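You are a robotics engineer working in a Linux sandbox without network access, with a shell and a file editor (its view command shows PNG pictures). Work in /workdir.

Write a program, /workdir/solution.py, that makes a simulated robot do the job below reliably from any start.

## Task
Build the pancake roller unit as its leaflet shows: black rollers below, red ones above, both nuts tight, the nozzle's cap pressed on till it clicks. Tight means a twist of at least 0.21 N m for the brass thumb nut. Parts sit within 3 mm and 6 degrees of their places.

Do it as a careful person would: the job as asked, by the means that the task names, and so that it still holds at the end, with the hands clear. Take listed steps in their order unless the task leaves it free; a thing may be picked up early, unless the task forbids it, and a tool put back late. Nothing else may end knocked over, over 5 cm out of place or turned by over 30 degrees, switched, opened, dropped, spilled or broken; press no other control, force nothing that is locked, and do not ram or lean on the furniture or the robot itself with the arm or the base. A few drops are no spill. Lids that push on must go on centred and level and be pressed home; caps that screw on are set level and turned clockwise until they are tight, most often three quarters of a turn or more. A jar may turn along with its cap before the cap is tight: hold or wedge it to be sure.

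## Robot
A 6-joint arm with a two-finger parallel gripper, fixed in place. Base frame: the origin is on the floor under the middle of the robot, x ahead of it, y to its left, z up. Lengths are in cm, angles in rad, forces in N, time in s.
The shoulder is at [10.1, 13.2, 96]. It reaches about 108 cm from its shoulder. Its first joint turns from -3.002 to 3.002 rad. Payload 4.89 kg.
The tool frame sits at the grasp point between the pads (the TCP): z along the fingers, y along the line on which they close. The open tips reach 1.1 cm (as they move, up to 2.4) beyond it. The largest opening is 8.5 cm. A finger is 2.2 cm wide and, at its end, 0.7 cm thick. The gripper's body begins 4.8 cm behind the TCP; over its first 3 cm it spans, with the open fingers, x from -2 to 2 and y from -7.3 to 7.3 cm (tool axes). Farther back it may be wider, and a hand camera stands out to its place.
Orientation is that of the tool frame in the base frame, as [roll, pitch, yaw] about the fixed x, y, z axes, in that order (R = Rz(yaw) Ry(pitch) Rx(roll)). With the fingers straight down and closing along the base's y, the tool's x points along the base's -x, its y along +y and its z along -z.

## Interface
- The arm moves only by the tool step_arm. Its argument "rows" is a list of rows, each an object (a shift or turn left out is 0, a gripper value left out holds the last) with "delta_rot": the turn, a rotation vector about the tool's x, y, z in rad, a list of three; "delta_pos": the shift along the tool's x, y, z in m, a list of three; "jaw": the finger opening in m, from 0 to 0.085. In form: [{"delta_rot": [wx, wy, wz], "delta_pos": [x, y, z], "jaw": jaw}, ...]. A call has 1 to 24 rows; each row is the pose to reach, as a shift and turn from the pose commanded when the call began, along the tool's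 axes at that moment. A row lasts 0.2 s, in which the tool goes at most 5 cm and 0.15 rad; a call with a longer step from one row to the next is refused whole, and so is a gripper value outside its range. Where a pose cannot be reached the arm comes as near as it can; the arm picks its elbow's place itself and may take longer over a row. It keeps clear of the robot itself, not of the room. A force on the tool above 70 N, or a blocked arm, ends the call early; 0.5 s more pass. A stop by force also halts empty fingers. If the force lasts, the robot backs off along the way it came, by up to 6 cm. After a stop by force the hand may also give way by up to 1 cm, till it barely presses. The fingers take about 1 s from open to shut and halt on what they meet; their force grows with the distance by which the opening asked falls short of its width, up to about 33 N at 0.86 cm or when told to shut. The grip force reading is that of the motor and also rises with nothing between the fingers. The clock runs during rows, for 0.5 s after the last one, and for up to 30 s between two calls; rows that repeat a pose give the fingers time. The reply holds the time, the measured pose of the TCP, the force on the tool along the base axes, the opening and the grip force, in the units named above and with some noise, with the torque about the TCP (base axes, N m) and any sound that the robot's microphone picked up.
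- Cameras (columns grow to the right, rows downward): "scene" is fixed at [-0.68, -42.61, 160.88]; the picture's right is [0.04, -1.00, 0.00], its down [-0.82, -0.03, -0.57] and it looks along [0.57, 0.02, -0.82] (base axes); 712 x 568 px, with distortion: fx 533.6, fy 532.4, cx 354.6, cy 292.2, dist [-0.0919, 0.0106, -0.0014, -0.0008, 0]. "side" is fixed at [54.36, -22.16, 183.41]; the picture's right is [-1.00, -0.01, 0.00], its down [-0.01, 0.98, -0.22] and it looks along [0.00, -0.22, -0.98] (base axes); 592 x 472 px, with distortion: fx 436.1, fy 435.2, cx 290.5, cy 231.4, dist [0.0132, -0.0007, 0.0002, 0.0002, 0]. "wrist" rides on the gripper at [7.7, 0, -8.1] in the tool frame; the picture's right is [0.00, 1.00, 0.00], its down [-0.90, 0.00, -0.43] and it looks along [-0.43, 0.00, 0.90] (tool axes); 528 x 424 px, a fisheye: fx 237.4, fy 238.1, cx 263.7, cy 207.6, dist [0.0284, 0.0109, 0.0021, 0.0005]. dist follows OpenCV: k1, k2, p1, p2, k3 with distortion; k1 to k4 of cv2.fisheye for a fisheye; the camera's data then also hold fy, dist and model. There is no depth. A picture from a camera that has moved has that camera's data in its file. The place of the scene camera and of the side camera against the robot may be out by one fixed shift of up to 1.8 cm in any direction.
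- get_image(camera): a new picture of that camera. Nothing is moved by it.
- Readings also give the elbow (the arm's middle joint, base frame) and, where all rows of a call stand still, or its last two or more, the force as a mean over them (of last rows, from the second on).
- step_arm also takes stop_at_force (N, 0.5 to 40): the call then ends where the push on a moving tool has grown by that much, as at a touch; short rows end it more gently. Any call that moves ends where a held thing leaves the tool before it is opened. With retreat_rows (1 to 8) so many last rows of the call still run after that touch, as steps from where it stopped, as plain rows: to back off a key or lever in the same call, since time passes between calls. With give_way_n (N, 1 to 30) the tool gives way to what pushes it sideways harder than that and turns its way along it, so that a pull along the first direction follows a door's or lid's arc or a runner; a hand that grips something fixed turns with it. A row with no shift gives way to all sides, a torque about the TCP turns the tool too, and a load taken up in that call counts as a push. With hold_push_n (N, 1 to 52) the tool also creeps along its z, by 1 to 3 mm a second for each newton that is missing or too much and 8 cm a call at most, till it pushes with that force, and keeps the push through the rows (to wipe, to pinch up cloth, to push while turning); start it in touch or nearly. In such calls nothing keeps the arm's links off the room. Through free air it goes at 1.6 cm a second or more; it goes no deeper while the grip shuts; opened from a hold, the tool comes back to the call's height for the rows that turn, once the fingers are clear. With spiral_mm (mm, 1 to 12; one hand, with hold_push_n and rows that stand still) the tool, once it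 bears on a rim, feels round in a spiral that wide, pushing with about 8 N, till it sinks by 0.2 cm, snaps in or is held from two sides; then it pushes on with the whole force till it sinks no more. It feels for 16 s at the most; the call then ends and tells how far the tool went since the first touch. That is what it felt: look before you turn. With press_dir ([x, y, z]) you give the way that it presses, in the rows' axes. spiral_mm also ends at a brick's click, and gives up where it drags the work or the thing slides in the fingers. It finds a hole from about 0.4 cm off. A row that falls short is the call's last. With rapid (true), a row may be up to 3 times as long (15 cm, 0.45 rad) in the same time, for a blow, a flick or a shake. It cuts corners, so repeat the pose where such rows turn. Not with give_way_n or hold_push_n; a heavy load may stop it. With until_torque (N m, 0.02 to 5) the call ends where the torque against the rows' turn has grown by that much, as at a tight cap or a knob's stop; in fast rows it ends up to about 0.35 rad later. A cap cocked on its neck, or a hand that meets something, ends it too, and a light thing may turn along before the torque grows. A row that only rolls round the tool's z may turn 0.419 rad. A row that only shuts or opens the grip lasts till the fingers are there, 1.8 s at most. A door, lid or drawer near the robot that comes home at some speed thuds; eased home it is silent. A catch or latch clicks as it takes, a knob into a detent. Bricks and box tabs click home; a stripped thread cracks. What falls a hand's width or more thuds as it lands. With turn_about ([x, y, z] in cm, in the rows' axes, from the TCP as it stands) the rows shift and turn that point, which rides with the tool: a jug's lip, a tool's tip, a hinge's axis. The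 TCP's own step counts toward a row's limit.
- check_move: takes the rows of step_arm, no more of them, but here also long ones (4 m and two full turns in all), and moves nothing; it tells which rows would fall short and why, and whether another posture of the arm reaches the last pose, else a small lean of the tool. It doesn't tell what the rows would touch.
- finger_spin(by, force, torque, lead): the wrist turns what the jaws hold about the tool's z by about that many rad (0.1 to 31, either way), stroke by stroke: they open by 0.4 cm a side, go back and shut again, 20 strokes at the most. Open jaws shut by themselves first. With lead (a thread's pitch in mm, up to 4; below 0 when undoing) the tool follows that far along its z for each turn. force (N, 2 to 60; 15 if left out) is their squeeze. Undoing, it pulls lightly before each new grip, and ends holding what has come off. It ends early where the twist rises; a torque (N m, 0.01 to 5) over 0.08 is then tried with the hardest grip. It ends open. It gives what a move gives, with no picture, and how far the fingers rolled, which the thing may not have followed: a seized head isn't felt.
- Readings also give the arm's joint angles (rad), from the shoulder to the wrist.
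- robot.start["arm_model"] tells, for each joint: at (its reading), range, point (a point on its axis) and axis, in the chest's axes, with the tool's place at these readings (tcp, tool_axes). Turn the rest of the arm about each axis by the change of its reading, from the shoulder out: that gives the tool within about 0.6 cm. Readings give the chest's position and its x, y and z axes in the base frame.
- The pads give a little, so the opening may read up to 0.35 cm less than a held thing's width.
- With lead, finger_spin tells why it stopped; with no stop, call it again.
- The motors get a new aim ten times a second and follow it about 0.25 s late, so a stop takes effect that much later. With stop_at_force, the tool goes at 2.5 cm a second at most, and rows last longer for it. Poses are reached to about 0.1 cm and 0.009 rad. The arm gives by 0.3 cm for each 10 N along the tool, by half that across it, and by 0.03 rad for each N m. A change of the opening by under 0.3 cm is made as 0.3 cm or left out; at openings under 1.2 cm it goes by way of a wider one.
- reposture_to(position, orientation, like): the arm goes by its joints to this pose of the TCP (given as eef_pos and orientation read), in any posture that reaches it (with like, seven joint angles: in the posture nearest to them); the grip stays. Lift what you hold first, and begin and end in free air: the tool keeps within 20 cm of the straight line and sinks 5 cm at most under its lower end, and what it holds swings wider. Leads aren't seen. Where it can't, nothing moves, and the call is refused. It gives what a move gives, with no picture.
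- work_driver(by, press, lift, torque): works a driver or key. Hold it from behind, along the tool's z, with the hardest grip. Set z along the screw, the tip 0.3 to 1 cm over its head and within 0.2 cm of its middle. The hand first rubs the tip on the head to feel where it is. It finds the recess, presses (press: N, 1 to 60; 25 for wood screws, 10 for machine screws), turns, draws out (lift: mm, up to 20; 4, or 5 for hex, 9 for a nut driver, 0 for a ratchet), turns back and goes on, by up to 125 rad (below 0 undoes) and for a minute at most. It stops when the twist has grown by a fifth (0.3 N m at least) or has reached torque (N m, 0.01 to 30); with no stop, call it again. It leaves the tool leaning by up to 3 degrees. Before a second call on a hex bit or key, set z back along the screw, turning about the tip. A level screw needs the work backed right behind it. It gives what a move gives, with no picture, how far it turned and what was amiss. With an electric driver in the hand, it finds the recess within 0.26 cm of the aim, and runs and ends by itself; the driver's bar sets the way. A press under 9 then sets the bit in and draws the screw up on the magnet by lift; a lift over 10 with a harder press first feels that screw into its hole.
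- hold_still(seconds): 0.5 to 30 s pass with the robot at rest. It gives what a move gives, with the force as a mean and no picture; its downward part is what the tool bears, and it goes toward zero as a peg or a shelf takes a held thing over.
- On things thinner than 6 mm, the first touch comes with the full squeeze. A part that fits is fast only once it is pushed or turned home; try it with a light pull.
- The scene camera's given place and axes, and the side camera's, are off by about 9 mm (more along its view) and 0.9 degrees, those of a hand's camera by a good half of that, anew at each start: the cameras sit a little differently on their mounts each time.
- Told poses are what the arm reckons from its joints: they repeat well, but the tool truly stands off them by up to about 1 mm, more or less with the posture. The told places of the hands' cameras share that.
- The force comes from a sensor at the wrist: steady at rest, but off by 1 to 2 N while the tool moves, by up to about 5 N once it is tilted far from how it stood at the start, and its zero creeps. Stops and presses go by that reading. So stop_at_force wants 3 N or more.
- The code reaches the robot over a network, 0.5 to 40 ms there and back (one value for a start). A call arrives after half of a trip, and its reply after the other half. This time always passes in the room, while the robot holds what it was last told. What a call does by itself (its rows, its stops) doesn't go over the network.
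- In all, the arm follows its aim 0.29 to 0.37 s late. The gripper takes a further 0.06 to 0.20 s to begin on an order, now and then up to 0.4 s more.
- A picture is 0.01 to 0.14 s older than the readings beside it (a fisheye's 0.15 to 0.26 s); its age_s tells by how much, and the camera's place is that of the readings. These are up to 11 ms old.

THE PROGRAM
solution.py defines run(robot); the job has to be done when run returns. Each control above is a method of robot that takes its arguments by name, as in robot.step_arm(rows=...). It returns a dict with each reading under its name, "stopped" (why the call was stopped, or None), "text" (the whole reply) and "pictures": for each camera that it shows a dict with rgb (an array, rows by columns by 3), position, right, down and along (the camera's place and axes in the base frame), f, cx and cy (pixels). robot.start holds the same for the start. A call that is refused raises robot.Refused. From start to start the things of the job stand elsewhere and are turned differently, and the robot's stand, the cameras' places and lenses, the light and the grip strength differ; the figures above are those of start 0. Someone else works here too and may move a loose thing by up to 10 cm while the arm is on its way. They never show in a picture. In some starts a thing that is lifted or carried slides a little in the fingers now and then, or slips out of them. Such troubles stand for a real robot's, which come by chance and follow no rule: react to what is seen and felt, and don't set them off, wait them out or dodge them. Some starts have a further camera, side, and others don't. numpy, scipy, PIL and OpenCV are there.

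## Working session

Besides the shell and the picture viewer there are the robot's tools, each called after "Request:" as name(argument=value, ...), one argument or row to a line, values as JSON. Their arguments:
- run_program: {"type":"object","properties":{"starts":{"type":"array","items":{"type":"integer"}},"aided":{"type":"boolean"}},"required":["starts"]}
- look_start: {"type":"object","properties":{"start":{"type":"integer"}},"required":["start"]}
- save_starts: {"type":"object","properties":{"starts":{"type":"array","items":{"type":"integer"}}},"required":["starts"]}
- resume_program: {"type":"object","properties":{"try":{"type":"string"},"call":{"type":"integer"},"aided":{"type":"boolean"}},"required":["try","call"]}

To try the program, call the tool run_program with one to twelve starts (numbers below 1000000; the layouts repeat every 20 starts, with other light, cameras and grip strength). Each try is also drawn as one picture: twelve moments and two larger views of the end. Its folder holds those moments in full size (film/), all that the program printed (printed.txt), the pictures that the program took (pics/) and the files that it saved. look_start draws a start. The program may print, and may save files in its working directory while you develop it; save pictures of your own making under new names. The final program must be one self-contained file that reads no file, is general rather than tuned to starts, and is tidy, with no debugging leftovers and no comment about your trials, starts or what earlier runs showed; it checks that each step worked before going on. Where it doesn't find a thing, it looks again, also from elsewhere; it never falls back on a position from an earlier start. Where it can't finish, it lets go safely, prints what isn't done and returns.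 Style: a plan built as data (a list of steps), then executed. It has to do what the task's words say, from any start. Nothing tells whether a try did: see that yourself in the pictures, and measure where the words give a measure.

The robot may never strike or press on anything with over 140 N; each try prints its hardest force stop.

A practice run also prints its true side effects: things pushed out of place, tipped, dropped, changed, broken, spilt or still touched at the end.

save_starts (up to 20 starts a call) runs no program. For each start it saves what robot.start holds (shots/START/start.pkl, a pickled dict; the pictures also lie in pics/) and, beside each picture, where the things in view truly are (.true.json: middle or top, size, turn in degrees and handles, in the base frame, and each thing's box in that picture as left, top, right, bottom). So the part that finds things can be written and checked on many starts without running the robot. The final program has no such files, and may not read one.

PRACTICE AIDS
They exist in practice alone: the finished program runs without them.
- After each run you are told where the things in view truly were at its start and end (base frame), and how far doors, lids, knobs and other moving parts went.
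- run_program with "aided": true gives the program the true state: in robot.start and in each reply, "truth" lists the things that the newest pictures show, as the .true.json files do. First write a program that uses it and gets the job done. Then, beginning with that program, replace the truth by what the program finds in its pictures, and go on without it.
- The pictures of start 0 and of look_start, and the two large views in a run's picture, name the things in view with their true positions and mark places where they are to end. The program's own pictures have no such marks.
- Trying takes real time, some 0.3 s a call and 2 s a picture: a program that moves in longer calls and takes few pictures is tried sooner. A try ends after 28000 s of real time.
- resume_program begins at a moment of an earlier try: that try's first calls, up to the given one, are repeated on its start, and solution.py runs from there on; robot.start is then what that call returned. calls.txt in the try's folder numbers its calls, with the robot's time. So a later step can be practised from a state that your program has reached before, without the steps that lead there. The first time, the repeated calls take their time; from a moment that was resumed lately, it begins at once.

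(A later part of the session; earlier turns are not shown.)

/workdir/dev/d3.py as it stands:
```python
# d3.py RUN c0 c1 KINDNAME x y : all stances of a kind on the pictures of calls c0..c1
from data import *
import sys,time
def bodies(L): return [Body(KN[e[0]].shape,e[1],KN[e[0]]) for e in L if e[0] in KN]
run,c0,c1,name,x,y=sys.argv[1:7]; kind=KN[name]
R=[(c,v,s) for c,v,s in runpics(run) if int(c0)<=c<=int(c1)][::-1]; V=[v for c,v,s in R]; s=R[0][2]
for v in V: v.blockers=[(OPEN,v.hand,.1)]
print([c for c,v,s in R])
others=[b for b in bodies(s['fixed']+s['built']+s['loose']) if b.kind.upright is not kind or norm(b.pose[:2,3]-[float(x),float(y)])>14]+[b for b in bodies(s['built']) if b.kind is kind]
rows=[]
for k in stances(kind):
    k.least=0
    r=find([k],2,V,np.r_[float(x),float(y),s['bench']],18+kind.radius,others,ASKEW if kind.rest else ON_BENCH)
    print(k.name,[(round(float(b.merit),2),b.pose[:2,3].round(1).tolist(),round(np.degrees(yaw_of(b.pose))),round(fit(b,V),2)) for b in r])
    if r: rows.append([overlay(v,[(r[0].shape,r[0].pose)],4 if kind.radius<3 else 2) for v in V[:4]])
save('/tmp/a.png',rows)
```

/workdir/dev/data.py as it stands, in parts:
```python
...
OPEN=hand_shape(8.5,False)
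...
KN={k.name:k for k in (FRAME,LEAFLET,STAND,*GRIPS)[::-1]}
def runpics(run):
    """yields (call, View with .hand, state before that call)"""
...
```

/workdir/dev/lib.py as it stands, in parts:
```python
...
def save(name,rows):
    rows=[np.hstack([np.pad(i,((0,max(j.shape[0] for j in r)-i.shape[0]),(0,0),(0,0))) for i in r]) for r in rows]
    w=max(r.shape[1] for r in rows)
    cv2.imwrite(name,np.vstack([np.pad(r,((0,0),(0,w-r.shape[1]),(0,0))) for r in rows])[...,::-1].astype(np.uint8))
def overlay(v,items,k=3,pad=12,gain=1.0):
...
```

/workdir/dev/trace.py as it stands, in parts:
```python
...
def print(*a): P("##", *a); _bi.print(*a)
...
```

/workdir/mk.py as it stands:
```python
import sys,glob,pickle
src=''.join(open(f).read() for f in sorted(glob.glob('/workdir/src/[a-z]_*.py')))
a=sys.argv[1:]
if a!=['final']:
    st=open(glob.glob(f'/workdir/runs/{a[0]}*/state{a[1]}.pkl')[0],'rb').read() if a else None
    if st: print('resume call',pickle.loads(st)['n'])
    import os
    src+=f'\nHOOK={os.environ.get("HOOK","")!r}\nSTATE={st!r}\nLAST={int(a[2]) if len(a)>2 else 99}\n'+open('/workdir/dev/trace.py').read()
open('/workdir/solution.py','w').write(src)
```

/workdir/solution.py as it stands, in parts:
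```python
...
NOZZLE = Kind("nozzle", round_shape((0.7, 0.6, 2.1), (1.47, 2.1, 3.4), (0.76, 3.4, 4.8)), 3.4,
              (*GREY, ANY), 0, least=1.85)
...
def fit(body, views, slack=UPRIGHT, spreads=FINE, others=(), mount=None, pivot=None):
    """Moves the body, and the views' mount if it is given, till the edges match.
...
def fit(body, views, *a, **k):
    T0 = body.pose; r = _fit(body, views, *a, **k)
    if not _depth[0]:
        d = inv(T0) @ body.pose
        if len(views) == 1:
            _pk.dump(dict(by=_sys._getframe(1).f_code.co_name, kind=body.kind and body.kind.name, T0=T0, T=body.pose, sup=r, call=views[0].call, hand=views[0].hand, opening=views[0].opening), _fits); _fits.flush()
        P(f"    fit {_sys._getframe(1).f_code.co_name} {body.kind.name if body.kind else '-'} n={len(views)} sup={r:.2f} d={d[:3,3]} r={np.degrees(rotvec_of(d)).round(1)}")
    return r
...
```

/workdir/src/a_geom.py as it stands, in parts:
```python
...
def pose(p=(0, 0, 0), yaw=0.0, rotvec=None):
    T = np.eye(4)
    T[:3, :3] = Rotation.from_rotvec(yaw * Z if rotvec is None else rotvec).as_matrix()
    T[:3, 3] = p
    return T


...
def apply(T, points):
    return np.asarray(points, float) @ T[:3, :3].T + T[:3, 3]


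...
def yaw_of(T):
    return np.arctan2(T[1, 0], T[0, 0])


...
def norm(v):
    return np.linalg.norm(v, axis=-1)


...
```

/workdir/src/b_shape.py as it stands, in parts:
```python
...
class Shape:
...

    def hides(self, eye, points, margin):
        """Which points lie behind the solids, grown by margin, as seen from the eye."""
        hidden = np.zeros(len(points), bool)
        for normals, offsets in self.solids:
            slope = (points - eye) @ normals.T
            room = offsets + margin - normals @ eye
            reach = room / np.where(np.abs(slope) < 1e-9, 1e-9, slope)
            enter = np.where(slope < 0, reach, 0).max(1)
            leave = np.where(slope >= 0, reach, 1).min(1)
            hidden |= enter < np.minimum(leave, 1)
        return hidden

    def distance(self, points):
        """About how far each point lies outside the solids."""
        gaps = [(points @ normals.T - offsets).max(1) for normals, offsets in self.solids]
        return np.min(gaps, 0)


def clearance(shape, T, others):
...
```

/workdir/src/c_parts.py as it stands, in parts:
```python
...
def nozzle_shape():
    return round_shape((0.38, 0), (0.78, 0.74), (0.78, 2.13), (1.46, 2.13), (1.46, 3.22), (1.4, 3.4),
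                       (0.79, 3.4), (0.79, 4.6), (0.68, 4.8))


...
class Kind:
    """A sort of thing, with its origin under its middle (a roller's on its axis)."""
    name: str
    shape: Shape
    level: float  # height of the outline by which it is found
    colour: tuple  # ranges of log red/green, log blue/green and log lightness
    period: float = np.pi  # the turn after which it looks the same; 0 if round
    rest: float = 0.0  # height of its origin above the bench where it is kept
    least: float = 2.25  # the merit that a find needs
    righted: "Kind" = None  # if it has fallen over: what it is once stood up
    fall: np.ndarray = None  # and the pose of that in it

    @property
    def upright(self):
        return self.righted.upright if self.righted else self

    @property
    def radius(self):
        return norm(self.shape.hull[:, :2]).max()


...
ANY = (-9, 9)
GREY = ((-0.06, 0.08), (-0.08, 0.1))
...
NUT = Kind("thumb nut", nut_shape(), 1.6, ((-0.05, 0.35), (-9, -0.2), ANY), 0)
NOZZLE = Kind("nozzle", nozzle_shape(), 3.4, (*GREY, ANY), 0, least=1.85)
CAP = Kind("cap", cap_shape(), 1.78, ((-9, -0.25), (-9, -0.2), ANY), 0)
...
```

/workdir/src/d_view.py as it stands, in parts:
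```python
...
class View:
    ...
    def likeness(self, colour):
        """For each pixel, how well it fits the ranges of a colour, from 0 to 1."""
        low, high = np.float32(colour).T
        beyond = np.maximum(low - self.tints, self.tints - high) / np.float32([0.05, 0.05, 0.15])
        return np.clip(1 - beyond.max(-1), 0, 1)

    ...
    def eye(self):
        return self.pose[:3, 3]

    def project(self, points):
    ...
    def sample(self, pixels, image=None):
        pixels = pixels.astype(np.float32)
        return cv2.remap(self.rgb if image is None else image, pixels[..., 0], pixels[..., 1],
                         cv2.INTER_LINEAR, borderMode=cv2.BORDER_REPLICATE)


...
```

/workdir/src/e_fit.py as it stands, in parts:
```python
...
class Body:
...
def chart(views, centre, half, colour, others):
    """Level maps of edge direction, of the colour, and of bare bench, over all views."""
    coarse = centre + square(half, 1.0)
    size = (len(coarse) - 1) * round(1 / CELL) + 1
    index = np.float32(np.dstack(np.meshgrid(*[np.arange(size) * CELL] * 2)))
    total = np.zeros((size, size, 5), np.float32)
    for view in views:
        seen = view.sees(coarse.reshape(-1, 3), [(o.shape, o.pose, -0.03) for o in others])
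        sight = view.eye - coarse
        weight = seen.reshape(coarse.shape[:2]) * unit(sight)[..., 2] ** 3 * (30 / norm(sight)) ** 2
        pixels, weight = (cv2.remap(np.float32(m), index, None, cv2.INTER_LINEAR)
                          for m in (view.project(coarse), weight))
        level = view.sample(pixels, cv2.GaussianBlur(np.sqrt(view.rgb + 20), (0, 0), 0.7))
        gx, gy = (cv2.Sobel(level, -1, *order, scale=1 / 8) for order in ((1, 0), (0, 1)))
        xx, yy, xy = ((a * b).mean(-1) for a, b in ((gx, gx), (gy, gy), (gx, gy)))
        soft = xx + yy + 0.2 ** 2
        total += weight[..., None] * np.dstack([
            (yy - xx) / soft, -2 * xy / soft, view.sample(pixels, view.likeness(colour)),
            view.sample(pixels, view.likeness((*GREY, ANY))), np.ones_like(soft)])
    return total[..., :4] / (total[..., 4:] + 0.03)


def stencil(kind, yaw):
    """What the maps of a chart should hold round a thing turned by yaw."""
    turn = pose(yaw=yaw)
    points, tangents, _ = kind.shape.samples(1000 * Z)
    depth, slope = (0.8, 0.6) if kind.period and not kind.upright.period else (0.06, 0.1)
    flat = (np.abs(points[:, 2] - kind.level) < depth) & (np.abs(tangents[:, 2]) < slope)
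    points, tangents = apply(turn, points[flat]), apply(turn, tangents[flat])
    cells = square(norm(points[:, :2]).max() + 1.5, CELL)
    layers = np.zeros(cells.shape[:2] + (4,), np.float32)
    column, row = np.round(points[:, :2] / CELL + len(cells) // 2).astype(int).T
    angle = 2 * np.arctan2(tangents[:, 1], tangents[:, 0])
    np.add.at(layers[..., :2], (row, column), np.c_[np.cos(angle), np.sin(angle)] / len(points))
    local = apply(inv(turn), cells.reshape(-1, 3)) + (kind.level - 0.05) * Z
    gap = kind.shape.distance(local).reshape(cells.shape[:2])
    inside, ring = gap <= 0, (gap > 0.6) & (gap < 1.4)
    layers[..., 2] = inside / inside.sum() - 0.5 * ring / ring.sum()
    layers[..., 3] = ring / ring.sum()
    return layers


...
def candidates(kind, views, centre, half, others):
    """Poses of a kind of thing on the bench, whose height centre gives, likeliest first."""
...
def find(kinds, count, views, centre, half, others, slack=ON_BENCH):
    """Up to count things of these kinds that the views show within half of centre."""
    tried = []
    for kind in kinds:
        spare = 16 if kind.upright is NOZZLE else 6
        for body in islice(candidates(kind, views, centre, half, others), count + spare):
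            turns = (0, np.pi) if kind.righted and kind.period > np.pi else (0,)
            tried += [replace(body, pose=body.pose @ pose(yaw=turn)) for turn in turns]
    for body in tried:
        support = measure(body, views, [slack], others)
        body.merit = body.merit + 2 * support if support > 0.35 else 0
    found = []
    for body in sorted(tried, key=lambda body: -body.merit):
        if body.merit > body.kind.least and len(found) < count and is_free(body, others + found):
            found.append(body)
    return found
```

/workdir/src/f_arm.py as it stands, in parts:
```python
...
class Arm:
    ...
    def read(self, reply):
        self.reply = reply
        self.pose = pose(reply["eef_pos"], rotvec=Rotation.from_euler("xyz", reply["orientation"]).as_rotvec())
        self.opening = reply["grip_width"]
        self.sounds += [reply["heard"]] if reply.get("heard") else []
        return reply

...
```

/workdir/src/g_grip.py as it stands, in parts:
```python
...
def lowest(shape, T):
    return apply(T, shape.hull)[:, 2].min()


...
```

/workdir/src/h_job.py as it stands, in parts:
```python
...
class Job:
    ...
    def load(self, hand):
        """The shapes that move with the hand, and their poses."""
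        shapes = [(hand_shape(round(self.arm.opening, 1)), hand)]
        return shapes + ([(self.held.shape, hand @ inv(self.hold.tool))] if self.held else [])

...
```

View /tmp/a.png

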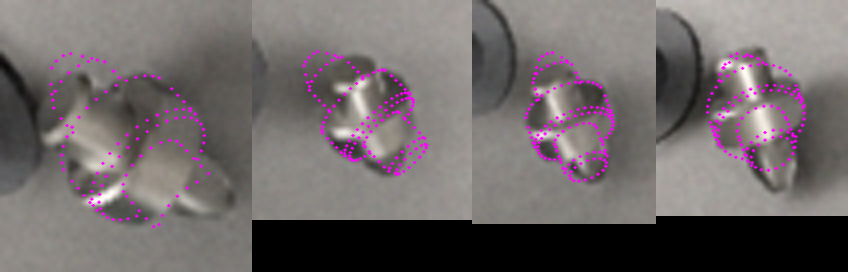

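```bash
cd /workdir/dev && cat > d4.py <<'EOF'
from data import *
R=[(c,v,s) for c,v,s in runpics('017_start15') if 413<=c<=423][::-1]; V=[v for c,v,s in R]; s=R[0][2]
for v in V: v.blockers=[(OPEN,v.hand,.1)]
res=[]
for k in (NOZZLE_ON_SIDE,NOZZLE_LEANING):
  for yaw in np.radians(np.arange(0,360,30)):
    for dx,dy in ((0,0),(.6,0),(-.6,0),(0,.6),(0,-.6)):
        b=Body(k.shape,pose((49.4+dx,-32.1+dy,s['bench']),yaw))
        sup=fit(b,V,(2,2,.5,1e-4,.3,.3),WIDE); U=b.pose@k.fall
        res.append((sup,k.name,U))
res.sort(key=lambda r:-r[0])
for sup,n,U in res[:8]: print(round(sup,2),n,U[:3,3].round(2),U[:3,2].round(2),'low',round(lowest(NOZZLE.shape,U)-s['bench'],2))
U=res[0][2]
raw=[]
for v in V:
    p=v.project(apply(U,[0,0,2.4])).astype(int); h=int(3.5*237/norm(v.eye-U[:3,3]))
    raw.append(cv2.resize(v.rgb[max(p[1]-h,0):p[1]+h,max(p[0]-h,0):p[0]+h],(260,260),interpolation=cv2.INTER_CUBIC).clip(0,255))
save('/tmp/a.png',[raw,[overlay(v,[(NOZZLE.shape,U)],4) for v in V]])
EOF
python3 d4.py
```

```text
0.77 nozzle leaning [ 51.87 -32.79  74.4 ] [-0.85  0.28  0.44] low 0.01
0.77 nozzle leaning [ 51.87 -32.78  74.39] [-0.85  0.28  0.44] low 0.01
0.77 nozzle leaning [ 51.87 -32.79  74.4 ] [-0.85  0.28  0.44] low 0.01
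0.77 nozzle on its side [ 51.88 -32.79  74.39] [-0.85  0.28  0.44] low 0.01
0.77 nozzle leaning [ 51.87 -32.78  74.4 ] [-0.85  0.28  0.44] low 0.01
0.76 nozzle leaning [ 51.87 -32.78  74.4 ] [-0.85  0.28  0.44] low 0.01
0.76 nozzle leaning [ 51.87 -32.78  74.4 ] [-0.85  0.28  0.44] low 0.02
0.76 nozzle leaning [ 51.87 -32.79  74.4 ] [-0.85  0.28  0.44] low 0.02
```

View /tmp/a.png

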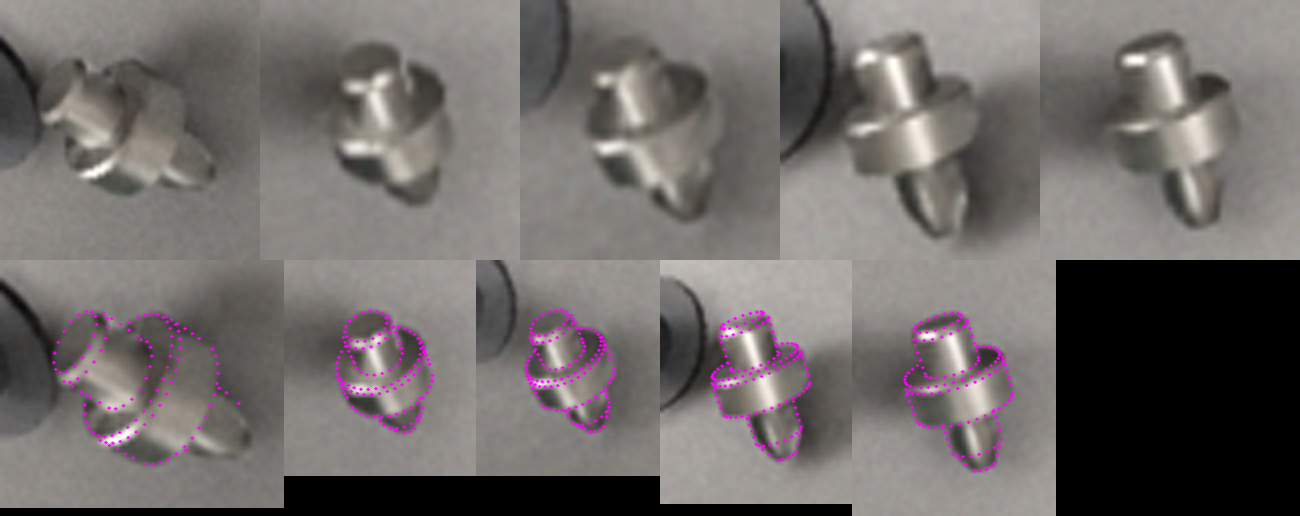

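```bash
cd /workdir && python3 - <<'EOF'
p='src/b_shape.py'; s=open(p).read()
a=s.index('    def hides('); b=s.index('    def distance(')
s=s[:a]+'''    def hides(self, eye, points, margin):
        """Which points lie behind the solids, grown by margin, as seen from the eye."""
        def behind(normals, offsets):
            slope = (points - eye) @ normals.T
            room = offsets + margin - normals @ eye
            reach = room / np.where(np.abs(slope) < 1e-9, 1e-9, slope)
            enter = np.where(slope < 0, reach, 0).max(1)
            leave = np.where(slope >= 0, reach, 1).min(1)
            return enter < np.minimum(leave, 1)

        boxed = behind(*self.bounds)
        return np.any([behind(*solid) for solid in self.solids], 0) if boxed.any() else boxed

    @cached_property
    def bounds(self):
        return np.vstack([np.eye(3), -np.eye(3)]), np.r_[self.hull.max(0), -self.hull.min(0)] + 0.1

'''+s[b:]
open(p,'w').write(s)
p='src/e_fit.py'; s=open(p).read()
s=s.replace("""            turns = (0, np.pi) if kind.righted and kind.period > np.pi else (0,)
""","""            turns = np.arange(6) * np.pi / 3 if kind.can_roll else (0,)
""")
s=s.replace("(0.8, 0.6) if kind.period and not kind.upright.period else","(0.8, 0.6) if kind.can_roll else")
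open(p,'w').write(s)
p='src/c_parts.py'; s=open(p).read()
s=s.replace('''    @property
    def radius(self):''','''    @property
    def can_roll(self):
        return self.period and not self.upright.period

    @property
    def radius(self):''')
open(p,'w').write(s)
EOF
cd dev; export OMP_NUM_THREADS=1 OPENBLAS_NUM_THREADS=1; time python3 d3.py 017_start15 413 423 nozzle 55 -22; cp /tmp/a.png /tmp/b.png; time python3 d3.py 017_start9 179 189 wiper 43.6 -53.3
```

```text
[414, 417, 419, 421, 423]
nozzle []
nozzle on its side []
nozzle leaning [(1.65, [49.4, -32.1], -163, np.float64(0.44))]
[181, 183, 185, 187, 189]
wiper [(1.41, [62.6, -42.5], 49, np.float64(0.41))]
wiper on its end []
wiper on its side [(3.5, [42.3, -52.6], 68, np.float64(0.86)), (1.68, [54.2, -58.8], 44, np.float64(0.41))]
real	0m37.712s
user	0m37.645s
sys	0m0.064s

real	0m7.043s
user	0m6.947s
sys	0m0.076s
```

View /tmp/a.png

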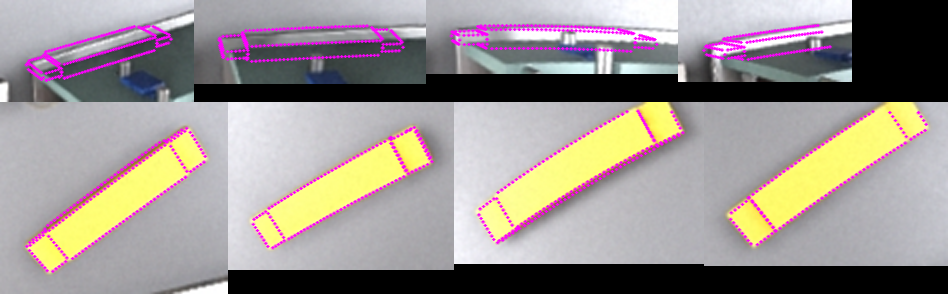

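```bash
cd /workdir/dev && cat > d5.py <<'EOF'
from data import *
def bodies(L): return [Body(KN[e[0]].shape,e[1],KN[e[0]]) for e in L if e[0] in KN]
R=[(c,v,s) for c,v,s in runpics('017_start15') if 413<=c<=423][::-1]; V=[v for c,v,s in R]; s=R[0][2]
for v in V: v.blockers=[(OPEN,v.hand,.1)]
others=[b for b in bodies(s['fixed']+s['built']+s['loose']) if b.kind is not NOZZLE]
k=NOZZLE_LEANING
U=pose((51.87,-32.79,74.4)); T=pose((0,0,s['bench']),np.radians(-18)); T[:2,3]+=U[:2,3]-(T@k.fall)[:2,3]; print(T[:3,3])
for b in islice(candidates(k,V,np.r_[55,-22,s['bench']],20,others),20):
    print(round(float(b.merit),2),b.pose[:2,3].round(1),round(np.degrees(yaw_of(b.pose))))
m=chart(V,np.r_[52,-30,s['bench']+k.level],10,k.colour,others)
ims=[np.dstack([np.hypot(m[...,0],m[...,1])]*3),np.dstack([m[...,2]]*3),np.dstack([m[...,3]]*3)]
st=stencil(k,np.radians(-18)); ims+= [np.dstack([np.hypot(st[...,0],st[...,1])*30]*3)]
save('/tmp/a.png',[[cv2.resize(np.clip(i*255,0,255),None,fx=4,fy=4,interpolation=0) for i in ims]])
EOF
python3 d5.py
```

```text
[ 49.76210109 -32.10510213  74.01185834]
0.88 [ 37. -35.] 45
0.85 [ 48.2 -23.8] 45
0.84 [ 47. -25.] 45
0.83 [ 45. -27.] 45
0.83 [ 41.8 -30.2] 45
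0.82 [ 39. -33.] 45
0.82 [ 43. -29.] 45
0.82 [ 40.8 -31.2] 45
0.8 [69.5 -3.5] 45
0.8 [68.8 -4. ] -135
0.79 [ 73.5 -22.2] -135
0.78 [ 73.5 -24.8] -135
0.77 [ 49.8 -32.8] -169
0.76 [ 73.5 -28. ] 45
0.75 [ 47.2 -33.5] 56
0.75 [ 45.5 -40.2] 90
0.75 [ 73.8 -36.2] 135
0.75 [ 55.  -17.5] 56
0.74 [66.2 -6.5] 45
0.74 [65.  -7.8] 45
```

View /tmp/a.png

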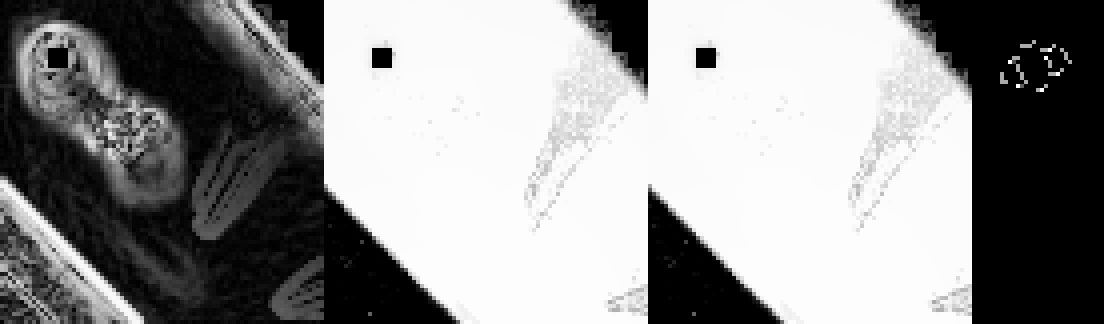

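```bash
cd /workdir && python3 - <<'EOF'
p='src/e_fit.py'; s=open(p).read()
s=s.replace("""        total += weight[..., None] * np.dstack([
            (yy - xx) / soft, -2 * xy / soft, view.sample(pixels, view.likeness(colour)),
            view.sample(pixels, view.likeness((*GREY, ANY))), np.ones_like(soft)])
""","""        bare = view.sample(pixels, view.likeness((*GREY, ANY)))
        like = view.sample(pixels, view.likeness(colour)) if colour else 2 * (xx + yy) / (soft + 0.3 ** 2)
        total += weight[..., None] * np.dstack([(yy - xx) / soft, -2 * xy / soft, like, bare, np.ones_like(soft)])
""")
s=s.replace("""        spare = 16 if kind.upright is NOZZLE else 6
        for body in islice(candidates(kind, views, centre, half, others), count + spare):
            turns = np.arange(6) * np.pi / 3 if kind.can_roll else (0,)
""","""        for body in islice(candidates(kind, views, centre, half, others), count + 6):
            turns = np.arange(12) * np.pi / 6 if kind.can_roll else (0,)
""")
open(p,'w').write(s)
p='src/c_parts.py'; s=open(p).read()
s=s.replace('nozzle_shape(), 3.4, (*GREY, ANY), 0, least=1.85)','nozzle_shape(), 3.4, None, 0)')
s=s.replace("# ranges of log red/green, log blue/green and log lightness","# ranges of log red/green, log blue/green and log lightness; None for glinting steel")
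open(p,'w').write(s)
EOF
cd dev; export OMP_NUM_THREADS=1 OPENBLAS_NUM_THREADS=1; python3 d5.py | head -9; time python3 d3.py 017_start15 413 423 nozzle 55 -22
cat > d6.py <<'EOF'
from data import *
import sys,time
def bodies(L): return [Body(KN[e[0]].shape,e[1],KN[e[0]]) for e in L if e[0] in KN]
for run in sys.argv[1:]:
    R=list(runpics(run))[::-1]; d=glob.glob(f'/workdir/runs/{run}*')[0]
    s=pickle.load(open(d+'/state0.pkl','rb'))
    V=[v for c,v,_ in R if c<=s['n']]
    for v in V: v.blockers=[(OPEN,v.hand,.1)]; v.mount=s['mount']
    others=[b for b in bodies(s['fixed']+s['loose']) if b.kind is not NOZZLE]; NOZZLE.least=0
    print(run,[e[1][:2,3].round(1) for e in s['loose'] if e[0]=='nozzle'],[(round(float(b.merit),2),b.pose[:2,3].round(1).tolist()) for b in islice(candidates(NOZZLE,V,others[0].pose[:3,3],58,others),5)],[round(float(b.merit),2) for b in find([NOZZLE],3,V,others[0].pose[:3,3],58,others)])
EOF
python3 d6.py 017_start2 017_start3 017_start6 014_start1 & python3 d6.py 017_start9 017_start15 017_start19 014_start4; wait
```

```text
[ 49.76210109 -32.10510213  74.01185834]
1.45 [ 49.8 -32.5] -169
1.23 [ 68.  -30.8] 22
1.16 [ 73.2 -24.8] -169
1.03 [ 70.  -28.5] 79
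1.0 [ 71.8 -26.8] -158
0.85 [ 46. -24.] 68
0.81 [ 48.5 -21.5] 79
0.77 [ 36.5 -34.2] -158
[414, 417, 419, 421, 423]
nozzle [(1.98, [49.4, -31.5], 0, np.float64(0.39))]
nozzle on its side [(2.23, [49.7, -32.1], 162, np.float64(0.39))]
nozzle leaning [(2.98, [49.8, -32.1], -18, np.float64(0.76))]
017_start2 [array([ 77. , -57.4])] [(1.39, [125.0, -14.3]), (1.24, [76.8, -56.8]), (1.03, [58.0, -31.8]), (0.95, [80.8, -63.8]), (0.82, [66.8, -26.8])] [2.58, 1.87]
017_start3 [array([ 22.6, -52.1])] [(1.51, [22.2, -52.1]), (1.44, [118.9, -13.8]), (1.09, [67.2, -76.1]), (0.96, [72.4, -33.3]), (0.95, [39.7, -43.3])] [3.18]
017_start6 [array([ 79.9, -48.2])] [(1.41, [124.8, -14.4]), (1.29, [79.3, -47.9]), (1.16, [85.6, -26.9]), (0.95, [60.6, -52.7]), (0.89, [94.3, -34.4])] [2.68, 2.06, 1.97]
014_start1 [array([ 17.9, -56.6])] [(1.45, [110.6, -14.4]), (1.29, [18.1, -55.9]), (1.23, [49.1, -28.2]), (0.85, [85.6, -42.9]), (0.82, [43.1, -51.2])] [2.47]
017_start9 [array([ 33.8, -48.4])] [(1.37, [125.9, -14.2]), (1.26, [33.9, -48.2]), (1.19, [61.2, -35.7]), (1.07, [66.2, -27.7]), (0.88, [52.2, -76.7])] [2.74]
017_start15 [array([ 55.1, -21.8])] [(1.39, [118.1, -14.4]), (1.33, [55.1, -21.9]), (1.11, [73.4, -25.4]), (1.03, [54.6, -56.1]), (0.97, [82.1, -34.1])] [2.78, 1.85]
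017_start19 [array([ 34.6, -55. ])] [(1.41, [34.5, -54.9]), (1.3, [129.3, -17.4]), (1.15, [67.8, -30.9]), (0.93, [80.8, -65.7]), (0.9, [49.8, -76.9])] [2.89]
014_start4 [array([ 44.9, -46.6])] [(1.55, [77.6, -48.5]), (1.38, [125.6, -14.2]), (1.28, [44.8, -46.5]), (1.03, [61.1, -24.5]), (0.87, [56.8, -46.0])] [2.92, 2.17, 2.13]
real	0m37.901s
user	0m37.761s
sys	0m0.052s
```

```bash
cd /workdir && python3 mk.py && python3 -c "import ast;ast.parse(open('solution.py').read())" && python3 -m pyflakes solution.py 2>/dev/null | head
```

```text
(no output)
```

Request:
run_program(
  starts=[20,25],
)

```text
start 20: the program ran to its end; ended at 1118 s after 564 calls; force stops 0; side effects: none; picture: runs/018_start20/film.png
truly, at the start (base frame, cm): roller frame middle [64.7, -44.9, 80.6], turned -135.0 degrees; crumb pan middle [77.5, -13.5, 74.9], turned -112.0 degrees; black roller middle [93.3, -23.3, 76.5], turned -135.0 degrees; black roller middle [84.6, -32.1, 76.5], turned -135.0 degrees; red roller middle [80.2, -36.5, 76.5], turned -135.0 degrees; red roller middle [89.0, -27.7, 76.5], turned -135.0 degrees; blue spacer middle [58.9, -32.2, 75.6], turned -80.0 degrees; blue spacer middle [59.7, -62.3, 75.6], turned -27.0 degrees; blue spacer middle [28.0, -62.9, 75.6], turned 134.0 degrees; blue spacer middle [50.3, -53.0, 75.6], turned 96.0 degrees; yellow wiper middle [35.8, -56.4, 75.3], turned 100.0 degrees; keeper bar middle [76.1, -55.9, 74.5], turned -130.0 degrees; keeper bar middle [61.8, -78.9, 74.5], turned -41.0 degrees; white bridge middle [40.2, -71.6, 74.5], turned 66.0 degrees; batter nozzle middle [44.8, -63.2, 76.4], turned 53.0 degrees; brass thumb nut middle [61.5, -24.4, 74.8], turned 32.0 degrees
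truly, at the end (base frame, cm): roller frame middle [64.7, -44.9, 80.6], turned -135.0 degrees; crumb pan middle [64.7, -45.0, 75.9], turned -135.0 degrees; black roller middle [61.3, -48.2, 79.0], turned -135.0 degrees; black roller middle [68.1, -41.5, 79.0], turned -135.0 degrees; red roller middle [68.1, -41.5, 83.2], turned -135.0 degrees; red roller middle [61.3, -48.3, 83.2], turned -135.0 degrees; blue spacer middle [63.8, -37.1, 81.1], turned 45.0 degrees; blue spacer middle [65.7, -52.7, 81.1], turned -135.0 degrees; blue spacer middle [72.5, -45.8, 81.1], turned -135.0 degrees; blue spacer middle [56.9, -43.9, 81.1], turned 45.0 degrees; yellow wiper middle [59.4, -50.2, 82.3], turned 45.0 degrees; keeper bar middle [77.1, -56.7, 74.9], turned -138.0 degrees; keeper bar middle [60.3, -40.5, 84.3], turned -135.0 degrees; white bridge middle [40.2, -71.6, 74.5], turned 66.0 degrees; batter nozzle middle [44.8, -63.2, 76.4], turned 53.0 degrees; brass thumb nut middle [61.5, -24.4, 74.8], turned 32.0 degrees
black roller: it slipped out of the fingers
keeper bar: it slipped out of the fingers
keeper bar: it slipped out of the fingers
keeper bar: it was not found
keeper bar: it was not found
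keeper bar: it was not found
keeper bar: it was not found
keeper bar: it was not found
keeper bar: it was not found
keeper bar: it was not found
keeper bar: it was not found
Stopped: it could not be put in. Not done: keeper bar, bridge, thumb nut, thumb nut, nozzle, cap

start 25: the program ran to its end; ended at 1182 s after 375 calls; force stops 0; side effects: none; picture: runs/018_start25/film.png
truly, at the start (base frame, cm): roller frame middle [68.1, -40.9, 80.6], turned -135.0 degrees; crumb pan middle [77.1, -11.9, 74.9], turned -137.0 degrees; black roller middle [95.7, -17.7, 76.5], turned -127.0 degrees; black roller middle [88.2, -27.6, 76.5], turned -127.0 degrees; red roller middle [84.5, -32.6, 76.5], turned -127.0 degrees; red roller middle [92.0, -22.7, 76.5], turned -127.0 degrees; blue spacer middle [62.7, -25.7, 75.6], turned -125.0 degrees; blue spacer middle [44.2, -46.4, 75.6], turned -155.0 degrees; blue spacer middle [69.6, -54.2, 75.6], turned -52.0 degrees; blue spacer middle [51.0, -48.5, 75.6], turned 154.0 degrees; yellow wiper middle [72.1, -57.6, 75.3], turned -50.0 degrees; keeper bar middle [55.6, -70.1, 74.5], turned -129.0 degrees; keeper bar middle [53.1, -63.5, 74.5], turned -147.0 degrees; white bridge middle [40.0, -55.3, 74.5], turned 20.0 degrees; batter nozzle middle [45.8, -40.1, 76.4], turned -128.0 degrees; brass thumb nut middle [58.3, -29.2, 74.8], turned 77.0 degrees
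truly, at the end (base frame, cm): roller frame middle [68.1, -40.9, 80.6], turned -135.0 degrees; crumb pan middle [68.2, -40.9, 75.9], turned -134.0 degrees; black roller middle [64.8, -44.4, 79.0], turned -134.0 degrees; black roller middle [71.5, -37.5, 79.0], turned -134.0 degrees; red roller middle [71.6, -37.5, 83.2], turned -135.0 degrees; red roller middle [64.9, -44.4, 83.2], turned -135.0 degrees; blue spacer middle [76.0, -41.9, 81.1], turned 45.0 degrees; blue spacer middle [67.1, -33.2, 81.1], turned -135.0 degrees; blue spacer middle [69.2, -48.7, 81.1], turned -135.0 degrees; blue spacer middle [60.4, -40.0, 81.1], turned 46.0 degrees; yellow wiper middle [63.0, -46.3, 82.3], turned 46.0 degrees; keeper bar middle [72.7, -45.3, 84.3], turned 45.0 degrees; keeper bar middle [63.8, -36.6, 84.3], turned 45.0 degrees; white bridge middle [68.2, -41.0, 85.3], turned 46.0 degrees; batter nozzle middle [68.2, -40.9, 86.0], turned -87.0 degrees; brass thumb nut middle [63.7, -36.6, 86.6], turned 55.0 degrees
nozzle: it was not where it had been seen
  set_down t=1051 #320 [ 46.09 -50.97  73.88]
```

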